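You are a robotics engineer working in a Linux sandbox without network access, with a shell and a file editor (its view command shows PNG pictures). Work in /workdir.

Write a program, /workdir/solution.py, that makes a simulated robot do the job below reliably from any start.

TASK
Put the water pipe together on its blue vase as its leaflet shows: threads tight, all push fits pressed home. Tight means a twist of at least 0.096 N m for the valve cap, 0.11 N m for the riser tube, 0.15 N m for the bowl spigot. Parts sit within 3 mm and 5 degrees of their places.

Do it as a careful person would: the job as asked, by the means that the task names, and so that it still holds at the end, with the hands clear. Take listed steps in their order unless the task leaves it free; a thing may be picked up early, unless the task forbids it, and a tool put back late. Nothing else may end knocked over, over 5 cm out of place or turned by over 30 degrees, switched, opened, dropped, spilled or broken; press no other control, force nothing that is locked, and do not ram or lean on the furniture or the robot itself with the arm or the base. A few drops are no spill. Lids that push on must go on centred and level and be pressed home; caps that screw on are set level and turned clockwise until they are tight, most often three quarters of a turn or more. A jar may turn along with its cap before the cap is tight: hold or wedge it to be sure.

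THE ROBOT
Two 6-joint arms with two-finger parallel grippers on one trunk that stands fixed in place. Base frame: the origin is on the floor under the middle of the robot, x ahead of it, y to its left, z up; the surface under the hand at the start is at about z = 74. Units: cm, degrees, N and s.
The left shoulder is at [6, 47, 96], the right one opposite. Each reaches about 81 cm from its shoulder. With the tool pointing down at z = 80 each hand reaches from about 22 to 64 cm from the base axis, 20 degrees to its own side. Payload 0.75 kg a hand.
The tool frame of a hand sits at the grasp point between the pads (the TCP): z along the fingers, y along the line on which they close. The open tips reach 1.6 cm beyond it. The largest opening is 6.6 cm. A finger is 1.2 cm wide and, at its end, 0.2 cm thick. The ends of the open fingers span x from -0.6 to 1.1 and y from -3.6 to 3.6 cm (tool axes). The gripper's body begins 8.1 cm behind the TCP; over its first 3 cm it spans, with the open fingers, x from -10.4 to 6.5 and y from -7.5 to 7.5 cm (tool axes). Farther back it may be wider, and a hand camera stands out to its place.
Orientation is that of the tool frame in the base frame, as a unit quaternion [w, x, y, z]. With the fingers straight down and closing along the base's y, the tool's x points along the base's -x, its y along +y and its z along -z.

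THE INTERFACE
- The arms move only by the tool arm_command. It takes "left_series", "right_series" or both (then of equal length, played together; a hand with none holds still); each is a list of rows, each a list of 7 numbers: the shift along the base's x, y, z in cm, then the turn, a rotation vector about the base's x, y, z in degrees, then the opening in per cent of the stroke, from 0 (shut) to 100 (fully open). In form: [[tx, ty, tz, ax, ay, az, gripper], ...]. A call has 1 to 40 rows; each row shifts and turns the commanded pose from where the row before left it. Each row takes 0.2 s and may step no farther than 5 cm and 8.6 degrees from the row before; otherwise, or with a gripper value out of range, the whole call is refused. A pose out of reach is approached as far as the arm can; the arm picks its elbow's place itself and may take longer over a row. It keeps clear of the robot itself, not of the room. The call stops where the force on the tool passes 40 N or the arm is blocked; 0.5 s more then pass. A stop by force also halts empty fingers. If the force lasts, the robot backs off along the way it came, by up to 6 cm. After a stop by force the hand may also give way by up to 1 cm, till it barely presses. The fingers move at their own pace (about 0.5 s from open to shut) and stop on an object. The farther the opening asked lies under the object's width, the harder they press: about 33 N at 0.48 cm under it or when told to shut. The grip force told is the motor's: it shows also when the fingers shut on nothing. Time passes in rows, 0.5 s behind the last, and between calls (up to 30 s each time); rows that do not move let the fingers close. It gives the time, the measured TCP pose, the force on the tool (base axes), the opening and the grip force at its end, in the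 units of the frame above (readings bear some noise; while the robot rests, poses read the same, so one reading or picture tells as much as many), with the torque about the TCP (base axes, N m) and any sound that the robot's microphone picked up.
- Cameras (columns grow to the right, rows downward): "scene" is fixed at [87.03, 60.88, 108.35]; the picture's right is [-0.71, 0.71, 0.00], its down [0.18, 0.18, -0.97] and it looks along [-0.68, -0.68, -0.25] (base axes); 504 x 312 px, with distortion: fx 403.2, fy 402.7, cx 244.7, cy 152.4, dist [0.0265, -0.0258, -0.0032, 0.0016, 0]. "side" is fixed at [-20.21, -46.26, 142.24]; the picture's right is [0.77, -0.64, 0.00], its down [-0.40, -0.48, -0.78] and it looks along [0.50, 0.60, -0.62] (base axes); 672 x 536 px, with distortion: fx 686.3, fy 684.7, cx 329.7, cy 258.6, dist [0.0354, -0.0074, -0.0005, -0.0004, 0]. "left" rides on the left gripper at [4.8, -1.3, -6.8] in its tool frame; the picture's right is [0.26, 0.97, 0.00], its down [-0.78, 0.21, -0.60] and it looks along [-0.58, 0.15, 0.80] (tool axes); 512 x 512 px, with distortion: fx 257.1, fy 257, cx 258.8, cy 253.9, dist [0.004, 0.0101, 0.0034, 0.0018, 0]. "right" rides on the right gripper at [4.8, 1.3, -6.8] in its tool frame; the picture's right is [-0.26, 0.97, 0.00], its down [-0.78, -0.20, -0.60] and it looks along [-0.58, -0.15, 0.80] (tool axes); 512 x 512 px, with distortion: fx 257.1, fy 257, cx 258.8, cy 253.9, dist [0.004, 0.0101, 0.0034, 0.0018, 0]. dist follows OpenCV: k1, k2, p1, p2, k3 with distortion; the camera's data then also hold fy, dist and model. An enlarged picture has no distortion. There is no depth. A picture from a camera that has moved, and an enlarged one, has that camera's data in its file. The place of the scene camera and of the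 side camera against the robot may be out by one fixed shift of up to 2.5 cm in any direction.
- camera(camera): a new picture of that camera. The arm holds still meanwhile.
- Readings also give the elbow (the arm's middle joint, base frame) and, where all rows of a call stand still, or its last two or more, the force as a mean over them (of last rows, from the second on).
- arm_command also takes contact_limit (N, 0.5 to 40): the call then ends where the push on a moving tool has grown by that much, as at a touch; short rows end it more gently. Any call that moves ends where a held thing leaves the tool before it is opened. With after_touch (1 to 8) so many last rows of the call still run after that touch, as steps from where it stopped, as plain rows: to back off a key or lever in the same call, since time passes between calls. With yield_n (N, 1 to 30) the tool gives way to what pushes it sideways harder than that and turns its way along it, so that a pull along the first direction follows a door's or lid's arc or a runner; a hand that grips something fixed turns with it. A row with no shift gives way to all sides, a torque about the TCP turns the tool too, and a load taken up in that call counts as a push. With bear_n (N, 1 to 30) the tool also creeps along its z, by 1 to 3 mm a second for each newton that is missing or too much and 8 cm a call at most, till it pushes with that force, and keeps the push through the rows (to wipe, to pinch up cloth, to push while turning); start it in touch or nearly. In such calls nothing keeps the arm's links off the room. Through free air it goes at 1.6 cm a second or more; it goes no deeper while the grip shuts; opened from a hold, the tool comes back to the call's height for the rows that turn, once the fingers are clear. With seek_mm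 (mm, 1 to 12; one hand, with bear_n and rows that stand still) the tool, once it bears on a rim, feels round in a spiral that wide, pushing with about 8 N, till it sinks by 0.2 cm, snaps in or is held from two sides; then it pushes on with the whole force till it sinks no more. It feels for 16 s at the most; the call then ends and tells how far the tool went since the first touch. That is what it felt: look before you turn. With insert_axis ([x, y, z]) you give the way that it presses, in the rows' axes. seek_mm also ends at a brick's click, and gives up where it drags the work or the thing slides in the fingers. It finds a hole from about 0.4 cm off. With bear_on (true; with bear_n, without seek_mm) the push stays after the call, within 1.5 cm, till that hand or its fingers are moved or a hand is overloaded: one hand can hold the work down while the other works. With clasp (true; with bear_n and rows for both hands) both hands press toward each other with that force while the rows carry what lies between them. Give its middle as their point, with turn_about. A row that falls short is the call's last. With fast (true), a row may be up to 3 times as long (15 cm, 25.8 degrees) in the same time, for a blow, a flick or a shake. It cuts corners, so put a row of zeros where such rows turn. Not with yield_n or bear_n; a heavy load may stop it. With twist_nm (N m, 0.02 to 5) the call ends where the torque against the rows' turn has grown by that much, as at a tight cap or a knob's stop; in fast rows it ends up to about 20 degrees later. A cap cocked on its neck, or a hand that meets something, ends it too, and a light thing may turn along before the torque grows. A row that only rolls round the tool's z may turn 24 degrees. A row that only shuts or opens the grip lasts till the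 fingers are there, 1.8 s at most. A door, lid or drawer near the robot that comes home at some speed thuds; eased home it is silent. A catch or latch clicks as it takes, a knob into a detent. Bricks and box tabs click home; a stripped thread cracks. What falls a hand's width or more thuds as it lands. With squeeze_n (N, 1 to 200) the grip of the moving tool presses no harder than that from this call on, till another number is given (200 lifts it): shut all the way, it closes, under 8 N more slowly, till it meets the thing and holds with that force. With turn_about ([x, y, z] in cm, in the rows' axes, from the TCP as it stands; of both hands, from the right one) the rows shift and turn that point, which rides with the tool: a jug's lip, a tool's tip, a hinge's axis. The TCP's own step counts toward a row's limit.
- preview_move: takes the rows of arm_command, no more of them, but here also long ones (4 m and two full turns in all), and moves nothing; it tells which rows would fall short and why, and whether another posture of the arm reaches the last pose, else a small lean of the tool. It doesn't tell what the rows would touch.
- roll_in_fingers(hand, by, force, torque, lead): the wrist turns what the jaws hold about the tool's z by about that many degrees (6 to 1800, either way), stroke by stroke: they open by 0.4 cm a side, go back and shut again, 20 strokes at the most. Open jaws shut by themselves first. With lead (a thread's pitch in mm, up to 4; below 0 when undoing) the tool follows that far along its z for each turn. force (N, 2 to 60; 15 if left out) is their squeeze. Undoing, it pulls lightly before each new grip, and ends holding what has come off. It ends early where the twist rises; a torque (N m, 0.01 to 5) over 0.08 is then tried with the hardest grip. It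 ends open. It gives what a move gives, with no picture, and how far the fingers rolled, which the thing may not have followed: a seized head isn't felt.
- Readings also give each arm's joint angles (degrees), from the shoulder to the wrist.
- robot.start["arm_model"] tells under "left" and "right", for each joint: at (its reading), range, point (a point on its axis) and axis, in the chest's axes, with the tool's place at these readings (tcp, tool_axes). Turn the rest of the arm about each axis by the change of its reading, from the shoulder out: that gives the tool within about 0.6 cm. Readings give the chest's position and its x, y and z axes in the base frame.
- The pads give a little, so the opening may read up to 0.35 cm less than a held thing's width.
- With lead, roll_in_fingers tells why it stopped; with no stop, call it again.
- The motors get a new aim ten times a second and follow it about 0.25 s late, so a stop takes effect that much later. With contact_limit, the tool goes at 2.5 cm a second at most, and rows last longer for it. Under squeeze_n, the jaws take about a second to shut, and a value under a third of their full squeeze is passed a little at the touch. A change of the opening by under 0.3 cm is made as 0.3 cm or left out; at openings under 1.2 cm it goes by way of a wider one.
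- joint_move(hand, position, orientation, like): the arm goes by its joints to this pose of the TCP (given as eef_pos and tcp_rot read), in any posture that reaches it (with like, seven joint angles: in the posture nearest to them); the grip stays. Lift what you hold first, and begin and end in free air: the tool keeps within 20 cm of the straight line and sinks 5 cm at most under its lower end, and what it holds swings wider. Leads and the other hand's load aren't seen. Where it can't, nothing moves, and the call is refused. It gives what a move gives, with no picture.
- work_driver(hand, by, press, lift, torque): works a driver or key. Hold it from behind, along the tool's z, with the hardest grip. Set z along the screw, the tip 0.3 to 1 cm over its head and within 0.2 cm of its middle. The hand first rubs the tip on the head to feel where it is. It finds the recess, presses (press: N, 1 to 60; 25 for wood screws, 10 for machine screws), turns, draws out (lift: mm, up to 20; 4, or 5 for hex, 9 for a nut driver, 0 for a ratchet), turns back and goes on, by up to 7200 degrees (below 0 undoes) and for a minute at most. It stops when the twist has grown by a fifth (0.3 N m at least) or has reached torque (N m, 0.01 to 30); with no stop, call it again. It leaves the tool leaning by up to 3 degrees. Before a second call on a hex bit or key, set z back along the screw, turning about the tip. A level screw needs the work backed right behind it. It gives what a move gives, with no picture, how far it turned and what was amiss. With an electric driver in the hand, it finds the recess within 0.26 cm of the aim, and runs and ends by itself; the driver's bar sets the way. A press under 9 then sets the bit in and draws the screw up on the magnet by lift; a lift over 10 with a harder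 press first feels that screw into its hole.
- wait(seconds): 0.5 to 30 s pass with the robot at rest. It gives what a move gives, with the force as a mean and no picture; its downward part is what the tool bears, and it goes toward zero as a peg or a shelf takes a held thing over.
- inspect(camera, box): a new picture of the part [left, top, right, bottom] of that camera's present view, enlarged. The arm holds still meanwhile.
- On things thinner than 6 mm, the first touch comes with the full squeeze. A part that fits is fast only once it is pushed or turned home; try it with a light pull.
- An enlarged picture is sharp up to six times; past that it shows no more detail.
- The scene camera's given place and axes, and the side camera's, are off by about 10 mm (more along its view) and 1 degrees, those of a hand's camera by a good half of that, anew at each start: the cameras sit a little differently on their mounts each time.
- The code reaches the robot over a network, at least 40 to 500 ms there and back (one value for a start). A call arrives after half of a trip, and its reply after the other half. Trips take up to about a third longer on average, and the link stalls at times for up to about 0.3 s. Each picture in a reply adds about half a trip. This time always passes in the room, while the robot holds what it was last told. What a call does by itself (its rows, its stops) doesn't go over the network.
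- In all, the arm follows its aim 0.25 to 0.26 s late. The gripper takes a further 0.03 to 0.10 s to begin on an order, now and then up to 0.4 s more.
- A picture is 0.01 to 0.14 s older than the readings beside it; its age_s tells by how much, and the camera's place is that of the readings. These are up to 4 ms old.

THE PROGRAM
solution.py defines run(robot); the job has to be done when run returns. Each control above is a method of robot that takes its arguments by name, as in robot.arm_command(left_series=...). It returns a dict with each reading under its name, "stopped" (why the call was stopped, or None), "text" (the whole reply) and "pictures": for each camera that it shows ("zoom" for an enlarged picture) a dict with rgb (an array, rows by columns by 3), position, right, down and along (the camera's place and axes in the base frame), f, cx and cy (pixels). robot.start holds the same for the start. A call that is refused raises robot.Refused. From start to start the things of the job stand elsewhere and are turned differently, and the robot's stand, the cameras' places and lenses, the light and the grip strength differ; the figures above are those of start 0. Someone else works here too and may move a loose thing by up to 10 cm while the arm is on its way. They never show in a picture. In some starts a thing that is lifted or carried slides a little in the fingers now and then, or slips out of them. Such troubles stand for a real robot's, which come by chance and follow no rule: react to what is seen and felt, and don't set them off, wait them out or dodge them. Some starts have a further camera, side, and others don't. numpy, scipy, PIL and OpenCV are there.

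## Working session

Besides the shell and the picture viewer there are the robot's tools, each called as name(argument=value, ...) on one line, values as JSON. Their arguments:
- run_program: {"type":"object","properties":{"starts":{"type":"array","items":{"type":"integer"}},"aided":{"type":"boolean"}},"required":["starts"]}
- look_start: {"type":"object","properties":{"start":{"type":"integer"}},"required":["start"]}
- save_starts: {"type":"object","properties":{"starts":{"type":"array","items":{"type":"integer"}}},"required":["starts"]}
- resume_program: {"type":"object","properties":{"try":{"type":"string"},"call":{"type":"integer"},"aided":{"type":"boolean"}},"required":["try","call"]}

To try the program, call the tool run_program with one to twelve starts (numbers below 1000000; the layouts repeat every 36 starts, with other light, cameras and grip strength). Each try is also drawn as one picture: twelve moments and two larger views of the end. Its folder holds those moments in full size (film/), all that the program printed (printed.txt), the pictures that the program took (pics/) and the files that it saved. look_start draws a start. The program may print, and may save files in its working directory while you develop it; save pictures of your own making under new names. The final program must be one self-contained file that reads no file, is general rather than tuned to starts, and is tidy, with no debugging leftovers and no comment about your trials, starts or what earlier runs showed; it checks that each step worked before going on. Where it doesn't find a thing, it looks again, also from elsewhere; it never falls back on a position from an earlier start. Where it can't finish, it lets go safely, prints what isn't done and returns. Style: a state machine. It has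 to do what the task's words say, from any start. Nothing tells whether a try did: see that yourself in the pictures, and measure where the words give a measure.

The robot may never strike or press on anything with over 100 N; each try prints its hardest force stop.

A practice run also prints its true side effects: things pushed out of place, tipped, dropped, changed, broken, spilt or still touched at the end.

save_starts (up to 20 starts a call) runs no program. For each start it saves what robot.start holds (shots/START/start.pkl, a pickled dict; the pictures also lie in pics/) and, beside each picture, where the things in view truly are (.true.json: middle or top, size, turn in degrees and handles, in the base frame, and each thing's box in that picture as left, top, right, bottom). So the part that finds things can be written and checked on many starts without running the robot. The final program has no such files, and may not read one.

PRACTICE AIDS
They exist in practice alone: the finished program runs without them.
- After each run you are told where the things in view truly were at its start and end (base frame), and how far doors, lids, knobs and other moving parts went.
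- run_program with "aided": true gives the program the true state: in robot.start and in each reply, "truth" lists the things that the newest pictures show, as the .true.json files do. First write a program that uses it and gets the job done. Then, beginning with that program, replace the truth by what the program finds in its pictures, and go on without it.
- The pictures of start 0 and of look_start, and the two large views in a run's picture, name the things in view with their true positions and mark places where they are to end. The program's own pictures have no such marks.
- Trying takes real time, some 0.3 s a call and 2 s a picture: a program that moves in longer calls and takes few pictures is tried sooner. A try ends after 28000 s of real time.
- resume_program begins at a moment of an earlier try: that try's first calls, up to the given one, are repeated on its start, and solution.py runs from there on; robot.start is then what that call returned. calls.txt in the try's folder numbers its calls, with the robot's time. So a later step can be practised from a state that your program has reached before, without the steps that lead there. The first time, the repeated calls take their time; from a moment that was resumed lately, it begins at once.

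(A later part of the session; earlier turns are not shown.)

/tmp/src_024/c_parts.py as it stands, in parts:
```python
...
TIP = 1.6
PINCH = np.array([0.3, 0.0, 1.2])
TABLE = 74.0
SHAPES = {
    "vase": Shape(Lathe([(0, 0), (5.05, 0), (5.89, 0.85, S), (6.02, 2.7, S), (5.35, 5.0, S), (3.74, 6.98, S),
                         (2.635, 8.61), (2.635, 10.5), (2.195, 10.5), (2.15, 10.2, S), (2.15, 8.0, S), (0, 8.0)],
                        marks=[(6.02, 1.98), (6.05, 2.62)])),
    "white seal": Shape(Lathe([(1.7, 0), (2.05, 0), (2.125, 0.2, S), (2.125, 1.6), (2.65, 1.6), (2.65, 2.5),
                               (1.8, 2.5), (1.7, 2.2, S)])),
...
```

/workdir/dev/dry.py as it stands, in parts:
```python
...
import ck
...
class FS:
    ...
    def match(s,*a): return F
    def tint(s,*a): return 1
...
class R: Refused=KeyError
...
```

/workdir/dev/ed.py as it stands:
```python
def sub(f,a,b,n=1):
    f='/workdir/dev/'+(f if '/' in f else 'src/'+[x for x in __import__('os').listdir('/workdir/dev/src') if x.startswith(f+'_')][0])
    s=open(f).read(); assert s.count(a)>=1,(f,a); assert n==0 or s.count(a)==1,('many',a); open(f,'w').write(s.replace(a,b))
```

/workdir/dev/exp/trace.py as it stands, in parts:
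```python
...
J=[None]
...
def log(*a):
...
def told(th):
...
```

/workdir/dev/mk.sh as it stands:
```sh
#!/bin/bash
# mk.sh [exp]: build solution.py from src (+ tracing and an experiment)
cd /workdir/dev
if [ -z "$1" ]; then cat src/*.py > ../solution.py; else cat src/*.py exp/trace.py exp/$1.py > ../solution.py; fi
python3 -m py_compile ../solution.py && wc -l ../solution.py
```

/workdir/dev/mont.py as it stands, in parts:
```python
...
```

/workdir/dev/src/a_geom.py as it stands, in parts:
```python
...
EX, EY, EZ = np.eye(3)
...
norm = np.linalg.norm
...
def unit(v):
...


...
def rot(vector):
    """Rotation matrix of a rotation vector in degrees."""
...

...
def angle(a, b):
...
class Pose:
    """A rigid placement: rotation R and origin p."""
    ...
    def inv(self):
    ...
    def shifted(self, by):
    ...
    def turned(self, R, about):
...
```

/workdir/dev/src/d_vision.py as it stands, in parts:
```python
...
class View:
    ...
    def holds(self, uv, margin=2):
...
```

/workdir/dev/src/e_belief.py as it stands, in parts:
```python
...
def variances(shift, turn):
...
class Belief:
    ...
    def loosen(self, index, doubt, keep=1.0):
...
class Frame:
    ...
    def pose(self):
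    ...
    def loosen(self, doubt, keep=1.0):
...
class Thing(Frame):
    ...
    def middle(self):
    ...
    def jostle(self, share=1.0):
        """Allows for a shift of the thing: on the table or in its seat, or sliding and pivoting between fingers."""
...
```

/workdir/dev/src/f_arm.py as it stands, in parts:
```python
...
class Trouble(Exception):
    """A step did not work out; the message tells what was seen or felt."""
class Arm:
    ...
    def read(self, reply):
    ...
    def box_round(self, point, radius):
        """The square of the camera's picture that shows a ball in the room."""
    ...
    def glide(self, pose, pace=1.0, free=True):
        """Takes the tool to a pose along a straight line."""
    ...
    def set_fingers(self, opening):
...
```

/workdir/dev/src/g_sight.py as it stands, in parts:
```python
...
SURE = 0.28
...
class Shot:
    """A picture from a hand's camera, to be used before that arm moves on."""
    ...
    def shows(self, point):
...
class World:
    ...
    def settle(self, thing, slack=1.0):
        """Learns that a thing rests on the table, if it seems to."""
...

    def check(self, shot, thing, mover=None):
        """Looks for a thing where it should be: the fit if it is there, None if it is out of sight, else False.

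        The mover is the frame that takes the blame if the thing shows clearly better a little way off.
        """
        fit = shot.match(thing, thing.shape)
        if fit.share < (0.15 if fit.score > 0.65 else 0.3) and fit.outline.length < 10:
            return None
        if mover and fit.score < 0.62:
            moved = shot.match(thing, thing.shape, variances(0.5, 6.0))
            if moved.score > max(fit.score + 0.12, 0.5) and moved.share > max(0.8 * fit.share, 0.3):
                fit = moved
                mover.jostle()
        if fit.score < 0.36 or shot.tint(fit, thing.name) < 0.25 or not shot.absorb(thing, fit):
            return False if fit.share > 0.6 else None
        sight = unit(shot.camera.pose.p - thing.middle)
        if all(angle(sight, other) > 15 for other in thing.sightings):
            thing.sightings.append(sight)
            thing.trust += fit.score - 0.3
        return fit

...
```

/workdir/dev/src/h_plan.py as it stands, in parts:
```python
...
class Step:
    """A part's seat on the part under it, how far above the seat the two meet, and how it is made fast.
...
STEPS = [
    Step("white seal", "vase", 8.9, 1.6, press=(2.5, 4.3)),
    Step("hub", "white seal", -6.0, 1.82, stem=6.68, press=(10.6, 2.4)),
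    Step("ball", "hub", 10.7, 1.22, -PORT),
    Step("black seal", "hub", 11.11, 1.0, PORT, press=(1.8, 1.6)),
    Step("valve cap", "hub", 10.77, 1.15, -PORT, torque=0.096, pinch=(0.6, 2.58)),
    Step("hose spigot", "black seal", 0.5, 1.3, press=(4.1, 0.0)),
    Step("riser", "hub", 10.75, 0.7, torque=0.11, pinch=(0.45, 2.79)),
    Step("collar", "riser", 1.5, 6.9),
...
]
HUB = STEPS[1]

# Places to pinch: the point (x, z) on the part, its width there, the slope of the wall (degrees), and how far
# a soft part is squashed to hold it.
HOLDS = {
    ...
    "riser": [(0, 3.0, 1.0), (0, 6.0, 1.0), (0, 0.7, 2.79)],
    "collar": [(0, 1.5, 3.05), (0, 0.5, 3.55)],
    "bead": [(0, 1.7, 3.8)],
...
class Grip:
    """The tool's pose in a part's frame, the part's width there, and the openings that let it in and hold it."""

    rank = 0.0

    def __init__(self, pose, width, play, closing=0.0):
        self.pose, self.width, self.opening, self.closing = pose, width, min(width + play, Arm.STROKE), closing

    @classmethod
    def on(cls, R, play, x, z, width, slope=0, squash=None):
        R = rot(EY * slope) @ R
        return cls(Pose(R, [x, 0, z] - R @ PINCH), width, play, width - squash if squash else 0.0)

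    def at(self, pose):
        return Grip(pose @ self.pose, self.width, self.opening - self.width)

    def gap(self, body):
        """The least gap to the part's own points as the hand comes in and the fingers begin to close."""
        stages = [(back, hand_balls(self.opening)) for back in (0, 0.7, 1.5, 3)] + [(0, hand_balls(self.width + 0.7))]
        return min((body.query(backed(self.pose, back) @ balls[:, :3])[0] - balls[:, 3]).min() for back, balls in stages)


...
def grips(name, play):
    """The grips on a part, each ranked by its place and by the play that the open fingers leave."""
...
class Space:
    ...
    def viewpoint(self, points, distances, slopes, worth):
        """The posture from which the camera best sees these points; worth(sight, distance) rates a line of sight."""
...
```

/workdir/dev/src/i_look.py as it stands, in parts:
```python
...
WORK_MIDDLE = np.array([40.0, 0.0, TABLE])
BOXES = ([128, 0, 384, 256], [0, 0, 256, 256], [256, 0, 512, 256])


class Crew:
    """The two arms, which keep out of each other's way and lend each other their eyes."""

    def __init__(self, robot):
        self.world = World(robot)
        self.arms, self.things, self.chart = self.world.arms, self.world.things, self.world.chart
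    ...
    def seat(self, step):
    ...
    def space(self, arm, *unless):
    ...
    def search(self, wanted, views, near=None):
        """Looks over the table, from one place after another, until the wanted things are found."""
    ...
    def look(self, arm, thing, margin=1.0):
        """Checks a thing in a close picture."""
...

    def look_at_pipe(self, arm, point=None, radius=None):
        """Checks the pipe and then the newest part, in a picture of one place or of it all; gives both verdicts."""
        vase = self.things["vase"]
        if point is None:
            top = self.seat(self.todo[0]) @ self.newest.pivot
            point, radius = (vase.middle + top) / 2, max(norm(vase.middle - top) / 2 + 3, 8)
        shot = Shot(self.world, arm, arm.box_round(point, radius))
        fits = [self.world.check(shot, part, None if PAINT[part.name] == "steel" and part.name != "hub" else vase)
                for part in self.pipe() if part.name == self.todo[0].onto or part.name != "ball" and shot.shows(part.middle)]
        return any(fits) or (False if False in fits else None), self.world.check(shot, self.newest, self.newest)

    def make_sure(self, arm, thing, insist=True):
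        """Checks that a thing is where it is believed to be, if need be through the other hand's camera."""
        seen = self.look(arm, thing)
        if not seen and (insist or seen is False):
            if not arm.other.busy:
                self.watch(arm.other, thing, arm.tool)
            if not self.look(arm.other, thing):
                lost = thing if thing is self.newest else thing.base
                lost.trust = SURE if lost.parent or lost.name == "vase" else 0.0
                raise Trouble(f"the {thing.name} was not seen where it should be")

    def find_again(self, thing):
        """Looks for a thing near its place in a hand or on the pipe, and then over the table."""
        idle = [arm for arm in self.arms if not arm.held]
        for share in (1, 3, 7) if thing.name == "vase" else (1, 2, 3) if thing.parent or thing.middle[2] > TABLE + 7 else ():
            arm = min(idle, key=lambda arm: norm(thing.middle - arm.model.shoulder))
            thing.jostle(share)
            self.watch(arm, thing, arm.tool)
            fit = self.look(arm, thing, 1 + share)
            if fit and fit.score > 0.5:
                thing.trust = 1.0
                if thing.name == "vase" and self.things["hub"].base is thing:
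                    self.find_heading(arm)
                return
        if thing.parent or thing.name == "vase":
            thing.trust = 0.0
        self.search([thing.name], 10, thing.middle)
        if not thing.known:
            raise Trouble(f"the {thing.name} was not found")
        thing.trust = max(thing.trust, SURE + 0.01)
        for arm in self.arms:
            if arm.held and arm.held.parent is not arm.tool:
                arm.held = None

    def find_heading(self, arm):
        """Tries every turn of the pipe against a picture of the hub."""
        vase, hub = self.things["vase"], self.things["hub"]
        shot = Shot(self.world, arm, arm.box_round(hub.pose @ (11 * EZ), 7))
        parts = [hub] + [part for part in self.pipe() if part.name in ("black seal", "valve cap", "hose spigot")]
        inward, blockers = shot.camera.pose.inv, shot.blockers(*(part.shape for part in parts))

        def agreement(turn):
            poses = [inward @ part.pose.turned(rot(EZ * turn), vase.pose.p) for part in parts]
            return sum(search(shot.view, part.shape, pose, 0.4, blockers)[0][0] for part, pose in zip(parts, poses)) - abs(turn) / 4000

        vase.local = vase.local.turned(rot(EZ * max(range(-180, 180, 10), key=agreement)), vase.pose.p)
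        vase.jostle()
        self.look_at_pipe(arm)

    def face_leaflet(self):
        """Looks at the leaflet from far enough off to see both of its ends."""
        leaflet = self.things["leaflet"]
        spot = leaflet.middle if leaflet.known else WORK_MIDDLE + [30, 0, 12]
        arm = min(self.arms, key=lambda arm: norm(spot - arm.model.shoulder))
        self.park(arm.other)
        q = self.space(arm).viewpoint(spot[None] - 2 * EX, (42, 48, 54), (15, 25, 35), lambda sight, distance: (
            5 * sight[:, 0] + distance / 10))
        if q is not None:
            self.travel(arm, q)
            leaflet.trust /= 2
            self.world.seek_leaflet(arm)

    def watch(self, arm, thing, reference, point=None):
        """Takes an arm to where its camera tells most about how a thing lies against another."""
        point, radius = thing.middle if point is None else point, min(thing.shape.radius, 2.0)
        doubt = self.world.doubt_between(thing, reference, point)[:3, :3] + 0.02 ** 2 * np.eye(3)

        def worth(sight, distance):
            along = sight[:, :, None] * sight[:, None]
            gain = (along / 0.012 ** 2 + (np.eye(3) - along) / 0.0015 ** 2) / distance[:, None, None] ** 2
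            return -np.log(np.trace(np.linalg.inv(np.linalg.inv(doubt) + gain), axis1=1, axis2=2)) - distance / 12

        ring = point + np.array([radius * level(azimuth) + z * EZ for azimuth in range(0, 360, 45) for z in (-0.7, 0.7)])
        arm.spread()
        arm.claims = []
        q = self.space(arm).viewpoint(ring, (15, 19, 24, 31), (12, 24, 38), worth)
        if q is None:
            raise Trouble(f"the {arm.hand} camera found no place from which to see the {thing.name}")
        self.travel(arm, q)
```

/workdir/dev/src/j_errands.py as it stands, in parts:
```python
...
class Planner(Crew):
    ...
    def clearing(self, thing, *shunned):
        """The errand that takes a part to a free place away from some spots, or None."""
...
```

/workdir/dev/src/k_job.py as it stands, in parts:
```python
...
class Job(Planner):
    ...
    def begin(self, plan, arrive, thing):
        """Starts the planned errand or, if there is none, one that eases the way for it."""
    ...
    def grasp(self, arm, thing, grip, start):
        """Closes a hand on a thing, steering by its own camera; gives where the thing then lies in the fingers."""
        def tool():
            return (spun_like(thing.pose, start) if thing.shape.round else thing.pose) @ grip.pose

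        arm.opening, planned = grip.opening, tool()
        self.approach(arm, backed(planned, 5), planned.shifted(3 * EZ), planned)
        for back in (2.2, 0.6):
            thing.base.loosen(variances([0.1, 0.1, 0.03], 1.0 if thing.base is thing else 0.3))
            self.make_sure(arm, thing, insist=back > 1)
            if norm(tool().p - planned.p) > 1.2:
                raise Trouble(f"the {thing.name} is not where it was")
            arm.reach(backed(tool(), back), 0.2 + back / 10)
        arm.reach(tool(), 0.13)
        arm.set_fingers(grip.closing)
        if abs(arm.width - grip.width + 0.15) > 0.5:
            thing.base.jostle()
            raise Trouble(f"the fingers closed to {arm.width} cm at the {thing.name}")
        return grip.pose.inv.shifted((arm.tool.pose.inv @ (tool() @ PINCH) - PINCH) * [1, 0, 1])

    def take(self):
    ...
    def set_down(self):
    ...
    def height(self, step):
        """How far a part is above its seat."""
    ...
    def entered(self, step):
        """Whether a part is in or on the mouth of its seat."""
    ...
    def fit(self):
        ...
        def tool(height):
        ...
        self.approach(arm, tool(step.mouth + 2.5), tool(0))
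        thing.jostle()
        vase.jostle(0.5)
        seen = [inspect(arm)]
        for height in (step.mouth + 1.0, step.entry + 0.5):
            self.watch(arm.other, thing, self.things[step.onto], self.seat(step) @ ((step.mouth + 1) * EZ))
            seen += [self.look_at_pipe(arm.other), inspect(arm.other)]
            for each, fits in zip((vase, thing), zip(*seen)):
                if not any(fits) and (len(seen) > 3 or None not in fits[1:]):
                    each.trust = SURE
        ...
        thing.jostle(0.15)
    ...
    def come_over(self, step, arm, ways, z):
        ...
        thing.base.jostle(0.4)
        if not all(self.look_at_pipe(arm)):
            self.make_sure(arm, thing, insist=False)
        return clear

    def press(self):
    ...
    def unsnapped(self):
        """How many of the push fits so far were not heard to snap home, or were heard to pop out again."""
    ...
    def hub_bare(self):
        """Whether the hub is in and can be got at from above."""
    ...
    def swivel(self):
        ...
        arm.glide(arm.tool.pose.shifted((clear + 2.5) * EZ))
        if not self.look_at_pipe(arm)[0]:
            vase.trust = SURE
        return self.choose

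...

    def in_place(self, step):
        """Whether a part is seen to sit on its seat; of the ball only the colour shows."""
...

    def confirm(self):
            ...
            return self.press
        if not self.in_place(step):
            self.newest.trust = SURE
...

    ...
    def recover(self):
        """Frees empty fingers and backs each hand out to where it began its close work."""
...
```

```bash
cd /workdir/dev; cat > rg <<'E'
#!/bin/bash
# rg run from to: log lines of a call range
W=${W:-160} /workdir/dev/lg "$1" | awk -v a=$2 -v b=$3 '$1+0>=a && $1+0<=b'
E
chmod +x rg; ./rg 033 543 558; echo; ./rg 033 620 640 | grep -v "STATE"; ./rg 033 892 897; cd ../runs/033_start6; python3 ../../dev/mont.py /tmp/m.png 4 330 fit_054* fit_055[0-6]* fit_089[0-4]*
```

```text
543 STATE steady riser 0s cpu 1
543 HOLD 5.6 [4.11 0. 11.55] [-0.5 -0.86 0.1] 4
544 l 12 [42.03 -5.27 87.69] F [-3.8 3.5 3.3] w 3.76 0.1 
545 l hub ok 0.65 0.42 9 [40.5 -13.93 82.94] t0.5 loc [-0.03 -0.03 -6.02] TRUE [40.5 -13.9 83.0] t0
546 l 6 [42.21 -7.91 88.23] F [-3.5 5.2 2.4] w 3.76 0.0 miss [-2.3 -0.4 0.9]
547 l hub ok 0.67 0.43 4 [40.45 -13.86 82.94] t0.5 loc [-0.03 -0.03 -6.02] TRUE [40.5 -13.9 83.0] t0
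548 l 3 [42.89 -9.35 88.3] F [-3.6 5.1 4.2] w 3.76 0.0 miss [0.5 -0.3 0.1]
549 l 2 [43.01 -9.88 88.28] F [-4.2 5.8 3.7] w 3.76 0.1 miss [-0.5 0.1 -0.8]
550 l 1 [43.19 -9.82 88.34] F [-3.1 7.1 3.] w 2.25 33.3 
550 STATE screw riser 860s cpu 4
551 r 19 [40.65 -13.27 100.32] F [-4.3 -5.9 -2.5] w 4.28 0.0 
552 pipe vas73 val64 bla66 hub58 hos53 [40.54 -13.9] 47 [40.6 -14.0 83.0] 47.0 t0
552 r riser False 0.07 1.0 -1 [40.47 -13.99 92.2] t1.5 loc [-0.04 -0.1 11.09] TRUE [49.8 -11.1 75.0] t99
553 r riser False 0.06 1.0 -1 [40.47 -13.99 92.2] t1.5 loc [-0.04 -0.1 11.09] TRUE [49.8 -11.1 75.0] t99
554 PRINT In 'screw': the riser was not seen where it should be.
554 STATE recover riser 865s cpu 6
555 r 1 [40.66 -13.23 100.34] F [-3.3 -4. -2.3] w 5.08 0.1 
556 r 2 [40.65 -13.16 100.34] F [-3. -3.6 -1.] w 5.08 0.1 miss [-0.1 0.3 -0.3]
557 l 1 [43.17 -9.87 88.25] F [-3.1 3.8 2.8] w 3.35 0.0 
558 l 7 [41.72 -6.15 87.7] F [4.4 -5.8 -4.7] w 3.35 0.0 miss [-0.8 -0.4 -1.8]
558 STATE choose riser 873s cpu 6

620 pipe whi?86 val?17 bla?19 hub?18 [40.37 -14.1] 140 [40.1 -14.2 83.0] -103.0 t0
620 l hose spigot False 0.16 0.87 -1 [37.38 -11.46 90.71] t1.2 loc [0.01 -0. 0.5] TRUE [39.2 -18.2 90.6] t0
620 l riser ok 0.51 0.76 15 [40.76 -14.22 93.03] t0.8 loc [6.08 -0.1 0.71] TRUE [40.6 -14.3 92.9] t2
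621 r 3 [37.94 -13.59 95.23] F [2.7 2.1 -4.9] w 0.88 32.3 miss [2.8 -0. 2.]
622 r 3 [37.73 -13.63 95.2] F [2.8 0.9 4.5] w 0.88 32.6 miss [0.9 -0.5 1.5]
623 r 2 [37.72 -13.64 95.2] F [2. -0.9 5.6] w 0.88 33.1 miss [1. -0.3 1.7]
624 r 2 [37.69 -13.66 95.22] F [2.8 0.4 6.1] w 0.88 33.1 miss [1. -0.3 1.9]
625 r 3 [37.7 -13.63 95.19] F [3.6 1.4 0.] w 0.88 33.0 miss [0.6 -0.5 1.5]
626 r 3 [37.68 -13.68 95.21] F [4.3 0.9 6.5] w 0.88 33.0 miss [0.7 -0.6 1.4]
627 r 5 [37.65 -13.71 95.24] F [-4.4 -5.7 17.8] w 0.88 32.9 miss [0.4 -1.1 11.4]
628 pipe whi?85 [40.34 -14.09] 140 [40.1 -14.2 83.0] -103.0 t0
628 l valve cap False 0.15 0.6 -1 [43.62 -16.71 88.65] t1.0 loc [-4.11 -0.01 10.74] TRUE [41.1 -10.2 88.6] t0
628 pipe bla?23 hub?24 [40.34 -14.09] 140 [40.1 -14.2 83.0] -103.0 t0
628 l hose spigot False 0.17 0.88 -1 [37.34 -11.46 90.7] t1.2 loc [0.01 -0. 0.5] TRUE [39.2 -18.2 90.6] t0
628 l riser ok 0.51 0.74 2 [40.57 -14.22 93.07] t0.4 loc [6.14 -0.15 0.57] TRUE [40.4 -14.3 92.9] t2
628 PRINT In 'fit': the riser did not go in.
629 r 5 [36.99 -13.15 95.45] F [2.4 1.7 -5.5] w 0.88 32.6 miss [-5.9 3.3 -21.4]
629 ERRAND right riser 6.63 fit [-0.01 5.88] tilts 92.53 96.14
630 r 7 [37.36 -14.22 94.75] F [-3.4 -2.4 2.8] w 0.88 32.7 
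631 r black seal False 0.29 0.84 -1 [37.3 -11.47 89.05] t1.2 loc [4.11 0. 11.1] TRUE [41.5 -17.8 88.9] t0
631 pipe hub?30 [40.34 -14.09] 140 [41.5 -13.7 83.0] -90.0 t0
631 r hose spigot False 0.23 0.88 -1 [37.34 -11.46 90.7] t1.2 loc [0.01 -0. 0.5] TRUE [41.5 -17.8 90.6] t0
631 r riser ok 0.62 0.86 0 [39.9 -14.22 92.82] t6.7 loc [6.12 0. 0.18] TRUE [39.8 -14.3 92.8] t7
632 l 13 [40.46 -6.45 92.08] F [-5.1 4.9 0.8] w 6.55 0.1 
633 l vase False 0.44 0.61 36 [40.28 -14.15 79.35] t0.9 TRUE [41.5 -13.7 79.2] t0
633 pipe whi?6 [40.34 -14.09] 140 [41.5 -13.7 83.0] -90.0 t0
633 l valve cap False 0.22 0.92 -1 [43.62 -16.71 88.65] t1.0 loc [-4.11 -0.01 10.74] TRUE [41.5 -9.6 88.6] t0
633 pipe bla?28 hub?10 [40.34 -14.09] 140 [41.5 -13.7 83.0] -90.0 t0
633 l hose spigot False 0.12 0.95 -1 [37.34 -11.46 90.7] t1.2 loc [0.01 -0. 0.5] TRUE [41.5 -17.8 90.6] t0
633 l riser ok 0.65 0.71 2 [39.93 -14.11 93.] t6.9 loc [6.12 0. 0.17] TRUE [39.9 -14.2 92.9] t7
634 l vase False 0.49 0.62 36 [40.28 -14.13 79.35] t0.9 TRUE [41.5 -13.7 79.2] t0
634 pipe whi?6 [40.34 -14.08] 140 [41.5 -13.7 83.0] -90.0 t0
634 l valve cap False 0.22 0.93 -1 [43.61 -16.7 88.65] t1.0 loc [-4.11 -0.01 10.74] TRUE [41.5 -9.6 88.6] t0
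634 pipe bla?28 [40.34 -14.08] 140 [41.5 -13.7 83.0] -90.0 t0
634 l hub False 0.18 0.63 -1 [40.34 -14.08 83.04] t1.2 loc [-0.02 -0.03 -6.03] TRUE [41.5 -13.7 83.0] t0
634 l hose spigot False 0.14 0.93 -1 [37.34 -11.44 90.7] t1.2 loc [0.01 -0. 0.5] TRUE [41.5 -17.8 90.6] t0
634 l riser ok 0.67 0.71 1 [39.93 -14.11 93.] t7.0 loc [6.12 0. 0.16] TRUE [39.9 -14.2 92.9] t7
634 PRINT In 'fit': the vase was not seen where it should be.
635 r 5 [37.83 -14.31 96.7] F [-0.6 0.7 -3.7] w 0.88 32.5 miss [-0.9 1.3 -0.9]
636 l 9 [41.59 -5.5 88.4] F [-2.8 3.1 7.] w 6.61 1.4 
637 l vase ok 0.49 0.8 13 [41.54 -13.69 79.35] t0.8 TRUE [41.5 -13.7 79.2] t0
638 l 2 [41.87 -5.29 88.25] F [-6.4 6.6 14.7] w 6.61 1.9 {'heard': 'pop'}
639 l vase ok 0.54 0.71 3 [41.61 -13.79 79.35] t0.8 TRUE [41.5 -13.7 79.2] t0
892 r 3 [56.7 -13.44 77.35] F [-8. -3.9 2.8] w 4.52 0.2 miss [0.1 -0.6 0.6]
893 r 2 [56.92 -13.34 76.79] F [-6.3 -3.7 3.] w 4.52 0.0 miss [0.8 -1.4 0.3]
894 r 2 [57. -13.3 76.76] F [-3.4 -2.6 2.1] w 4.52 0.2 miss [1.4 -0.9 0.1]
895 r 3 [56.93 -13.2 76.75] F [2.8 2.3 -1.9] w 4.52 0.1 miss [0.8 0.1 0.1]
896 r 1 [57.06 -13.08 77.34] F [5. 2.1 2.9] w 2.68 33.3 
897 r 7 [57.15 -12.82 79.85] F [0.1 -0.6 2.6] w 0.0 23.9 STOP 5: the held thing left the tool 
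897 PRINT In 'take': the collar slipped out of the right hand.
897 STATE recover collar 1459s cpu 102
```

View /tmp/m.png

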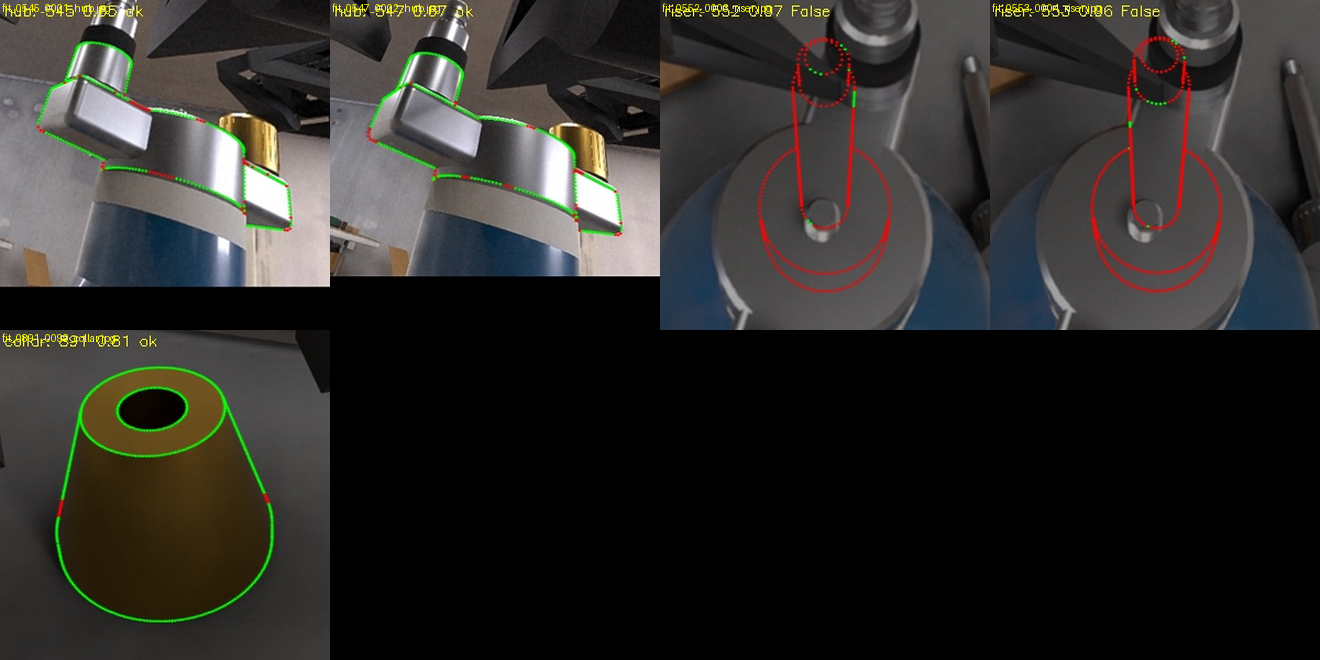

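```bash
cd /workdir/dev
./rg 033 559 596 | grep -v "hose spigot False\|STATE ch" | cut -c1-140 | head -50; ./rg 033 846 887 | grep -v "^[0-9]* r [0-9]" | cut -c1-140;  awk '$1>=840 && $1<=883' ../runs/033*/log.txt | awk '/ \. arm_/{for(i=1;i<=NF;i++){if($i=="Mz")m=$(i+1); if($i=="w")w=$(i+1)}; if(w<3.0) printf "%s ", m; next} /STROKE/{print "|"; next}'
```

```text
559 r 18 [43.56 -20.76 80.85] F [-5.7 -1.5 2.7] w 6.59 0.0 
560 r vase ok 0.59 0.78 7 [40.61 -13.91 79.3] t0.2 TRUE [40.6 -14.0 79.2] t0
563 r 6 [44.2 -20.34 93.61] F [0.6 0.1 -2.9] w 6.59 0.0 
564 pipe vas60 whi65 hub37 [40.55 -13.88] -87 [40.6 -14.0 83.0] 47.0 t0
564 r riser False 0.13 1.0 -1 [40.55 -13.75 92.2] t1.6 loc [-0.04 -0.1 11.09] TRUE [49.8 -11.1 75.0] t99
565 r 3 [43.95 -20.39 93.59] F [7.3 2.4 -3.1] w 6.59 0.1 
566 r riser False 0.3 1.0 -1 [40.55 -13.75 92.2] t1.6 loc [-0.04 -0.1 11.09] TRUE [49.8 -11.1 75.0] t99
567 r 2 [44.05 -20.37 93.57] F [4.9 0.4 -2.] w 6.59 0.1 
568 r riser ok 0.48 1.0 9 [40. -12.01 93.94] t48.0 loc [-4.9 -0.68 14.29] TRUE [49.8 -11.1 75.0] t99
569 l 22 [27.42 43.33 111.27] F [3.3 -0.6 2.5] w 3.35 0.1 
570 r 13 [41.95 -15.19 97.38] F [1.6 0.8 -1.6] w 6.59 0.1 
573 r valve cap False 0.1 1.0 -1 [40.23 -9.79 88.69] t0.5 loc [-4.11 -0.01 10.74] TRUE [37.8 -17.0 88.6] t0
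573 r black seal False 0.12 0.61 -1 [40.71 -18. 89.03] t0.6 loc [4.11 0. 11.1] TRUE [43.4 -11.0 88.9] t0
573 r valve cap False 0.1 0.89 -1 [40.23 -9.79 88.72] t0.5 loc [-4.11 -0.01 10.74] TRUE [37.8 -17.0 88.6] t0
574 FOUND r riser 0.5 weak 0.39 [49.91 -11.17 74.42] t99.4 TRUE [49.8 -11.1 75.0] t99
577 r 8 [43.88 -19.77 95.35] F [0.6 0.6 2.5] w 6.59 0.1 
580 r black seal False 0.19 0.62 -1 [40.62 -18.02 89.07] t0.9 loc [4.11 0. 11.1] TRUE [43.4 -11.0 88.9] t0
580 r black seal False 0.19 0.61 -1 [40.61 -18.02 89.08] t0.8 loc [4.11 0. 11.1] TRUE [43.4 -11.0 88.9] t0
585 r 7 [48.85 -25.03 92.88] F [-6.8 -0.9 -0.1] w 6.59 0.0 
588 STATE swivel riser 914s cpu 18
589 r 34 [40.14 -13.38 92.99] F [0.2 0.6 1.4] w 6.59 0.1 
590 pipe vas67!15 whi?46 [40.3 -13.98] -87 [40.6 -14.0 83.0] 47.0 t0
590 r valve cap False 0.06 0.99 -1 [39.99 -9.8 88.69] t1.1 loc [-4.11 -0.01 10.74] TRUE [37.8 -17.0 88.6] t0
590 pipe bla?10 [40.3 -13.98] -87 [40.6 -14.0 83.0] 47.0 t0
590 r hub False 0.3 0.71 -1 [40.3 -13.98 83.07] t1.2 loc [-0.03 -0.03 -6.03] TRUE [40.6 -14.0 83.0] t0
590 pipe hos36 [40.42 -13.97] -88 [40.6 -14.0 83.0] 47.0 t0
590 r riser ok 0.56 0.73 4 [49.7 -11.03 75.08] t98.6 TRUE [49.8 -11.1 75.0] t99
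591 r 7 [40.12 -13.28 88.11] F [0.5 1.8 2.4] w 6.59 0.0 miss [0.3 1.6 -0.1]
592 r 1 [40.24 -13.48 88.03] F [1.5 1.8 6.6] w 5.13 32.9 
593 r 25 [40.39 -13.44 88.03] F [-6.5 -6.1 -0.6] w 5.13 32.4 
594 r 1 [40.6 -13.32 88.08] F [-4.8 -4.4 0.1] w 6.61 0.0 
595 r 9 [40.9 -13.08 92.88] F [0.7 0.7 -4.] w 6.61 0.0 miss [2.6 2.2 -1.7]
596 pipe vas58 whi?57 [40.26 -14.08] 122 [40.1 -14.2 83.0] -103.0 t0
596 r valve cap False 0.06 1.0 -1 [42.56 -17.56 88.71] t1.0 loc [-4.11 -0.01 10.74] TRUE [41.1 -10.2 88.6] t0
596 pipe bla?30 [40.26 -14.08] 122 [40.1 -14.2 83.0] -103.0 t0
596 r hub False 0.3 0.69 -1 [40.26 -14.08 83.07] t1.1 loc [-0.02 -0.03 -6.03] TRUE [40.1 -14.2 83.0] t0
596 pipe hos?19 [40.18 -14.02] 122 [40.1 -14.2 83.0] -103.0 t0
596 r riser ok 0.54 0.44 2 [49.7 -11.05 75.11] t98.6 TRUE [49.8 -11.1 75.0] t99
596 ERRAND right riser 11.14 fit [0. 6.] tilts 6.48 95.3
596 STATE take riser 939s cpu 23
850 STROKE 0.0
852 pipe vas72 whi?82 val61 bla70 hub53 hos44 [41.63 -13.73] -93 [41.6 -13.8 83.1] -93.0 t1
852 r riser ok 0.59 0.86 0 [41.74 -13.74 92.03] t1.1 loc [0.01 0.01 10.8] TRUE [41.8 -13.8 92.0] t1
862 STROKE 0.0
864 pipe vas73 whi?82 val62 bla69 hub50 hos45 [41.58 -13.74] -93 [41.6 -13.8 83.1] -94.0 t1
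864 r riser ok 0.61 0.84 0 [41.69 -13.74 92.02] t1.0 loc [0. 0.01 10.78] TRUE [41.7 -13.8 92.0] t1
872 STROKE 0.2
874 pipe vas65 whi?65 val68 bla?57 hub50!9 hos46 [41.61 -13.73] -93 [41.6 -13.8 83.1] -94.0 t1
874 r riser ok 0.6 0.88 1 [41.7 -13.71 92.03] t0.9 loc [-0.01 -0.01 10.79] TRUE [41.7 -13.7 91.9] t1
881 STROKE 0.26
883 pipe vas65 whi?70 val66 bla?60 hub52 [41.58 -13.69] -93 [41.6 -13.8 83.1] -94.0 t1
883 r riser ok 0.63 0.83 0 [41.65 -13.69 92.04] t0.7 loc [0.01 -0.01 10.81] TRUE [41.7 -13.7 91.9] t1
883 PRINT The riser took a twist of 0.26 N m.
885 l 1 [42.62 -8.28 87.35] F [-3.7 2.8 2.1] w 3.65 0.1 
886 l 7 [43.05 -4.33 88.59] F [5.5 -4.9 -3.7] w 3.65 0.1 miss [1.5 1.2 0.6]
886 STATE confirm riser 1441s cpu 100
887 pipe whi72 val59 hub53 [41.63 -13.84] -93 [41.6 -13.8 83.1] -94.0 t0
887 l riser ok 0.64 0.5 8 [41.6 -14.04 92.08] t2.1 loc [0.33 0.03 10.85] TRUE [41.6 -13.8 91.9] t0
887 CONFIRM riser 0.1 2.42 1
887 STATE choose collar 1441s cpu 101
887 ERRAND right collar 4.48 fit [0. 1.5] tilts 23.22 24.03
887 STATE take collar 1441s cpu 102
0.13 0.08 0.09 |
-0.09 0.08 0.15 0.13 0.12 |
0.04 0.13 0.13 0.21 0.24 0.22 0.24 |
-0.04 0.31 0.29 |
-0.01 0.42 0.35 |
```

```bash
cd /workdir/dev; cat > /tmp/p.py <<'E'
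import sys; sys.path.insert(0,'/workdir/dev')
from ed import *
s=open('/workdir/dev/src/i_look.py').read()
a=s.index('    def look_at_pipe('); b=s.index('    def make_sure(')
s=s[:a]+'''    def look_at_pipe(self, arm, point=None, radius=None):
        """Checks the pipe and then the newest part, in a picture of one place or of it all; gives both verdicts."""
        vase = self.things["vase"]
        if point is None:
            top = self.seat(self.todo[0]) @ self.newest.pivot
            point, radius = (vase.middle + top) / 2, max(norm(vase.middle - top) / 2 + 3, 8)
        shot = Shot(self.world, arm, arm.box_round(point, radius))
        fits = {part.name: self.world.check(shot, part, None if part.name in ("hose spigot", "riser", "dish") else vase, 0.45)
                for part in self.pipe() if part.name == self.todo[0].onto or part.name != "ball" and shot.shows(part.middle)}
        seen = verdict(fits.values()) if verdict(map(fits.get, POINTERS)) is not False else False
        return seen, self.world.check(shot, self.newest, self.newest)

'''+s[b:]
a=s.index('    def find_again('); b=s.index('    def face_leaflet(')
s=s[:a]+'''    def find_again(self, thing):
        """Looks for a thing near its place in a hand or on the pipe, and then over the table."""
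        placed = thing.parent or thing.name == "vase"
        if not ((placed or thing.middle[2] > TABLE + 7) and self.find_near(thing)):
            thing.trust *= not placed
            self.search([thing.name], 10, thing.middle)
            if not thing.known or thing.name == "vase" and not self.find_near(thing):
                thing.trust = min(thing.trust, SURE)
                raise Trouble(f"the {thing.name} was not found")
        thing.trust = max(thing.trust, SURE + 0.01)
        self.world.settle(self.things["vase"])
        for arm in self.arms:
            if arm.held and arm.held.parent is not arm.tool:
                arm.held = None

    def find_near(self, thing):
        """Looks from one side after another, ever more widely, round the place where a thing is believed to be."""
        arm = min((arm for arm in self.arms if not arm.held), key=lambda arm: norm(thing.middle - arm.model.shoulder))
        headed, sights = thing.name == "vase" and HUB not in self.todo, []
        for share in (1, 3, 7) if thing.name == "vase" else (1, 2, 3):
            thing.jostle(share)
            sights.append(self.watch(arm, thing, arm.tool, thing.middle + 8 * headed * EZ, sights))
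            fit = self.look(arm, thing, 1 + share)
            if fit and fit.score > 0.5 and (not headed or self.find_heading(arm)):
                return True
        return False

    def find_heading(self, arm):
        """Tries every turn of the pipe against a picture of the hub; tells whether one of them holds."""
        vase, parts = self.things["vase"], [part for part in self.pipe() if part.name in POINTERS]
        shot = Shot(self.world, arm, arm.box_round(self.things["hub"].pose @ (11 * EZ), 7))
        inward, blockers = shot.camera.pose.inv, shot.blockers(*(part.shape for part in parts), SHAPES["hose spigot"])

        def agreement(turn):
            poses = [inward @ part.pose.turned(rot(EZ * turn), vase.pose.p) for part in parts]
            return sum(search(shot.view, part.shape, pose, 0.4, blockers)[0][0] for part, pose in zip(parts, poses))

        for turn in [0] + sorted(range(0, 360, 10), key=agreement, reverse=True)[:3]:
            vase.local = vase.local.turned(rot(EZ * turn), vase.pose.p)
            vase.jostle()
            if any([self.world.check(shot, part, least=0.5) for part in parts]):
                return True
            vase.local = vase.local.turned(rot(-EZ * turn), vase.pose.p)
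        return False

'''+s[b:]
s=s.replace('''    def watch(self, arm, thing, reference, point=None):
        """Takes an arm to where its camera tells most about how a thing lies against another."""''','''    def watch(self, arm, thing, reference, point=None, shunned=()):
        """Takes an arm to where its camera tells most about how a thing lies against another; gives its line of sight."""''')
s=s.replace('''            return -np.log(np.trace(np.linalg.inv(np.linalg.inv(doubt) + gain), axis1=1, axis2=2)) - distance / 12
''','''            left = np.trace(np.linalg.inv(np.linalg.inv(doubt) + gain), axis1=1, axis2=2)
            return -np.log(left) - distance / 12 - sum(4 * np.exp(6 * (sight @ old - 1)) for old in shunned)
''')
s=s.replace('''        q = self.space(arm).viewpoint(ring, (15, 19, 24, 31), (12, 24, 38), worth)''','''        views = ((26, 32), (30, 45)) if thing.name == "vase" else ((15, 19, 24, 31), (12, 24, 38))
        q = self.space(arm).viewpoint(ring, *views, worth)''')
s+='''        return unit(point - arm.tool.camera.pose.p)
'''
s=s.replace('''[256, 0, 512, 256])
''','''[256, 0, 512, 256])
POINTERS = ("hub", "black seal", "valve cap")


def verdict(checks):
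    """True if any of these checks saw its thing, else False if any missed it in plain view, else None."""
    return max((bool(check) for check in checks if check is not None), default=None)
''')
open('/workdir/dev/src/i_look.py','w').write(s)
sub('g','def check(self, shot, thing, mover=None):','def check(self, shot, thing, mover=None, least=0.36):')
sub('g','''        if fit.score < 0.36 or shot.tint''','''        if 0.36 <= fit.score < least:
            return None
        if fit.score < least or shot.tint''')
sub('k','''                if not any(fits) and (len(seen) > 3 or None not in fits[1:]):''','''                if verdict(fits) is False or len(seen) > 3 and not any(fits):''')
sub('k','''        if not all(self.look_at_pipe(arm)):
            self.make_sure(arm, thing, insist=False)
        return clear
''','''        if not self.expect_pipe(arm) or thing is not self.newest:
            self.make_sure(arm, thing, insist=False)
        return clear

    def expect_pipe(self, arm):
        """Makes sure that the pipe has not plainly moved; tells whether the newest part was seen on it."""
        pipe, part = self.look_at_pipe(arm)
        if pipe is False:
            self.things["vase"].trust = SURE
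            raise Trouble("the pipe was not seen where it should be")
        return part
''')
sub('k','''        if not self.look_at_pipe(arm)[0]:
            vase.trust = SURE
''','''        self.expect_pipe(arm)
''')
sub('k','''            self.look_at_pipe(arm)
            if min(ends''','''            self.expect_pipe(arm)
            if min(ends''')
s=open('/workdir/dev/src/k_job.py').read()
a=s.index('    def in_place('); b=s.index('        if not self.in_place(step)')
s=s[:a]+'''    def in_place(self, step, arm):
        """Whether a camera shows a part sitting on its seat; of the ball only the colour can be seen."""
        thing = self.things[step.name]
        if step.name == "ball":
            shot = Shot(self.world, arm, arm.box_round(thing.middle, 2.0))
            log('TINT',shot.tint(shot.match(thing, thing.shape), thing.name))
            return shot.tint(shot.match(thing, thing.shape), thing.name) > 0.3
        thing.loosen(variances([0.05, 0.05, 0.3], 2.0))
        seen = all(self.look_at_pipe(arm, thing.middle - EZ, thing.shape.radius + 3))
        log('CONFIRM',step.name,seen,self.height(step),angle(thing.local.axis, EZ),self.unsnapped())
        return seen and self.entered(step) and self.height(step) < 0.22 and angle(thing.local.axis, EZ) < 4.5

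    def witnesses(self, step):
        """The arms whose cameras may show a part, first as they stand and then from other sides."""
        arm, sights = self.worker.other, []
        yield self.worker if step.name == "ball" else arm
        self.worker.claims = []
        for camera in (arm, arm, self.worker):
            sights.append(self.watch(camera, self.newest, self.things[step.onto], shunned=sights))
            yield camera

    def suspects(self, step):
        """What to press in turn when a snap is missing: a push beside the pipe's axis may lever the white seal out."""
        axis = [HUB] if self.hub_bare() else [NUT] if step.name == "riser" else []
        newest = [each for each in STEPS if each.press and each not in self.todo[1:]][-1:]
        return axis * bool(self.world.sounds["pop"]) + newest * bool(step.press or axis)

    def confirm(self):
        step = self.todo[0]
        suspects = self.suspects(step)
        if self.unsnapped() > 0 and suspects and self.presses < 2 * len(suspects):
            self.target, self.presses = suspects[self.presses % len(suspects)], self.presses + 1
            return self.press
        self.things["vase"].jostle(0.4)
        self.world.settle(self.things["vase"])
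'''+s[b:].replace('if not self.in_place(step):','if not any(self.in_place(step, arm) for arm in self.witnesses(step)):')
s=s.replace('''        arm.set_fingers(grip.closing)
        if abs(arm.width''','''        if grip.low:
            arm.glide(arm.tool.pose.shifted(-0.35 * EZ), 0.3, free=False)
        arm.set_fingers(grip.closing)
        if abs(arm.width''')
open('/workdir/dev/src/k_job.py','w').write(s)
sub('h','HUB = STEPS[1]\n','HUB = STEPS[1]\nNUT = Step("riser", "hub", 10.78, 0.67, press=(1.5, 1.7))\n')
sub('h','Step("riser", "hub", 10.75, 0.7,','Step("riser", "hub", 10.78, 0.67,')
sub('h','''# a soft part is squashed to hold it.''','''# a soft part is squashed to hold it. A cone can only be pinched at its foot (z = 0), with the fingertips on the table.''')
sub('h','"collar": [(0, 1.5, 3.05), (0, 0.5, 3.55)],','"collar": [(0, 0, 3.57)],')
sub('h','''    rank = 0.0
''','''    rank, low = 0.0, False
''')
sub('h','''        return cls(Pose(R, [x, 0, z] - R @ PINCH), width, play, width - squash if squash else 0.0)
''','''        grip = cls(Pose(R, [x, 0, z] - R @ PINCH), width, play, width - squash if squash else 0.0)
        if z == 0:
            corner = [PINCH[0] - np.clip(1.4 * R[2, 0], -0.35, 0.35), 0, TIP]
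            grip.pose, grip.low = Pose(R, (0.13 + 0.2 * abs(R[2, 0])) * EZ - R @ corner), True
        return grip
''')
E
python3 /tmp/p.py; python3 dry.py 023_start6/ck_0248_choose.pkl | cut -c1-150 | grep  "ERRAND.*collar\|swiv\|HOLD\|rror\|In \|water"; cat > exp/e6.py <<'E'
def run(robot):
    j,_=begin(robot,'016_start6/ck_0147_choose.pkl'); J[0]=j
    full=grips.__wrapped__
    def trial(name,tilt=None):
        th=j.things[name]
        globals()['grips']=lambda n,p: [g for g in full(n,p) if tilt is None or abs(math.degrees(math.asin(g.pose.R[2,0]))-tilt)<2 and g.pose.axis[2]<0]
        try:
            if th.trust<=SURE: j.find_again(th)
            j.errand=e=j.clearing(th)
            if not e or e.onward: log('PRINT none',name,tilt); return
            log('ERRAND',e.arm.hand,name,tilt,e.cost,e.goal.p)
            j.take(); log('PRINT width',e.arm.width); j.robot.wait(seconds=15); j.make_sure(e.arm,th); j.set_down(); log('PRINT done',told(th))
        except Trouble as t:
            log('PRINT',t); j.recover()
        except Exception: log(traceback.format_exc())
    for t in (None,0,12,-12,24,-24,36,-36): trial('collar',t)
    for n in ('bead','dish','bowl spigot','orange seal','head','lid'): trial(n)
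E
./mk.sh e6
```

```text
248 STATE swivel ball 0s cpu 0
310 HOLD 4.0 [4.6 0.  9.7] [-0.95  0.   -0.31] 23
373 HOLD 3.99 [4.6 0.  9.7] [-0.95  0.   -0.31] 7
397 ERRAND right collar 9.43 fit [-0.05  0.78] tilts 35.82 36.0
404 ERRAND right collar 3.03 fit [-0.05  0.43] tilts 35.82 36.0
464 HOLD 3.99 [4.6 0.  9.7] [-0.95  0.   -0.31] 23
The water pipe is put together.
2651 ../solution.py
```

resume_program(try="016_start6", call=147, aided=true)

```text
start 6: the program ran to its end; ended at 771 s after 265 calls; force stops 0; side effects: none; picture: runs/034_start6/film.png
truly, at the start (base frame, cm): water pipe vase middle [40.8, -13.7, 79.2], turned -88.0 degrees; valve ball middle [38.5, 5.5, 76.8], turned -90.0 degrees; brass collar middle [57.4, -13.8, 75.3], turned 17.0 degrees; green stem bead middle [35.8, -40.1, 75.5], turned -179.0 degrees; coal dish middle [53.2, -31.2, 74.8], turned 87.0 degrees; coal lid middle [39.1, -26.6, 75.6], turned -111.0 degrees; large white seal middle [48.1, -2.7, 75.2], turned 95.0 degrees; water pipe hub middle [50.0, 9.4, 76.6], turned 72.0 degrees; valve cap middle [55.7, -4.0, 75.0], turned -15.0 degrees; small black seal middle [53.1, 19.0, 74.9], turned -11.0 degrees; hose spigot middle [24.7, -38.2, 74.9], turned -95.0 degrees; riser tube middle [22.6, -17.3, 75.0], turned 115.0 degrees; bowl spigot middle [27.5, 15.9, 75.4], turned -9.0 degrees; orange bowl seal middle [42.4, -35.4, 75.0], turned -72.0 degrees; clay pipe head middle [26.9, -29.3, 76.6], turned -14.0 degrees; oak cap rail middle [40.5, 24.9, 75.3], turned 0.0 degrees
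truly, at the end (base frame, cm): water pipe vase middle [40.8, -13.7, 79.2], turned -88.0 degrees; valve ball middle [38.5, 5.5, 76.8], turned -90.0 degrees; brass collar middle [50.4, -20.1, 75.3], turned -76.0 degrees; green stem bead middle [35.3, -38.1, 75.5], turned 130.0 degrees; coal dish middle [52.2, -31.1, 74.8], turned 81.0 degrees; coal lid middle [39.1, -27.2, 75.6], turned -129.0 degrees; large white seal middle [48.1, -2.7, 75.2], turned 95.0 degrees; water pipe hub middle [50.0, 9.4, 76.6], turned 72.0 degrees; valve cap middle [55.7, -4.0, 75.0], turned -15.0 degrees; small black seal middle [53.1, 19.0, 74.9], turned -11.0 degrees; hose spigot middle [24.7, -38.2, 74.9], turned -95.0 degrees; riser tube middle [22.6, -17.3, 75.0], turned 115.0 degrees; bowl spigot middle [29.2, 14.8, 75.4], turned 9.0 degrees; orange bowl seal middle [41.9, -36.4, 75.0], turned -33.0 degrees; clay pipe head middle [27.2, -29.2, 76.6], turned -4.0 degrees; oak cap rail middle [40.5, 24.9, 75.3], turned 0.0 degrees
```

```bash
cd /workdir/dev; ./sm 034 | head -90
```

```text
147 ERRAND right collar None 11.65 [51. -19. 74.]
157 PRINT width 3.47
166 PRINT done [51.06 -18.9 75.3] t0.0 TRUE [51.2 -19.0 75.3] t0
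166 ERRAND right collar 0 11.86 [50. -20. 74.]
177 PRINT width 3.53
186 PRINT done [50.12 -20.01 75.3] t0.0 TRUE [50.3 -20.2 75.3] t0
186 ERRAND right collar 12 11.05 [50. -20. 74.]
196 PRINT width 3.46
205 PRINT done [49.96 -20.04 75.3] t0.0 TRUE [50.1 -20.2 75.3] t0
205 ERRAND right collar -12 11.45 [50. -20. 74.]
216 PRINT width 3.44
225 PRINT done [50.13 -20.05 75.3] t0.0 TRUE [50.3 -20.1 75.3] t0
225 ERRAND right collar 24 8.99 [50. -20. 74.]
235 PRINT width 3.49
244 PRINT done [50.11 -20.01 75.31] t0.0 TRUE [50.3 -20.1 75.3] t0
244 ERRAND right collar -24 9.84 [50. -20. 74.]
254 PRINT width 3.46
263 PRINT done [50.17 -20.02 75.3] t0.0 TRUE [50.4 -20.1 75.3] t0
263 ERRAND right collar 36 9.61 [50. -20. 74.]
274 PRINT width 3.47
283 PRINT done [50.14 -19.97 75.3] t0.0 TRUE [50.4 -20.1 75.3] t0
283 ERRAND right collar -36 11.42 [50. -20. 74.]
293 PRINT width 3.42
302 PRINT done [50.21 -19.96 75.3] t0.0 TRUE [50.4 -20.1 75.3] t0
302 ERRAND right bead None 1.82 [35. -38. 74.]
311 PRINT width 3.74
320 PRINT done [35.04 -37.99 75.51] t0.0 TRUE [35.3 -38.1 75.5] t0
320 ERRAND right dish None 9.5 [52. -31. 74.]
331 PRINT width 0.22
340 PRINT done [52.02 -30.94 74.79] t0.1 TRUE [52.2 -31.1 74.8] t0
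340 ERRAND left bowl spigot None 1.83 [29. 15. 74.]
349 PRINT width 1.48
358 PRINT done [29.01 15.06 75.4] t0.0 TRUE [29.2 14.8 75.4] t0
358 ERRAND right orange seal None 1.9 [42. -36. 74.]
367 PRINT width 2.18
376 PRINT done [41.76 -36.23 75.] t0.0 TRUE [41.9 -36.4 75.0] t0
376 ERRAND right head None 1.82 [27. -29. 74.]
385 PRINT width 5.24
394 PRINT done [27. -29.06 76.6] t0.0 TRUE [27.2 -29.2 76.6] t0
394 ERRAND right lid None 1.82 [39. -27. 74.]
403 PRINT width 1.66
412 PRINT done [38.96 -27.02 75.64] t0.0 TRUE [39.1 -27.2 75.6] t0
```

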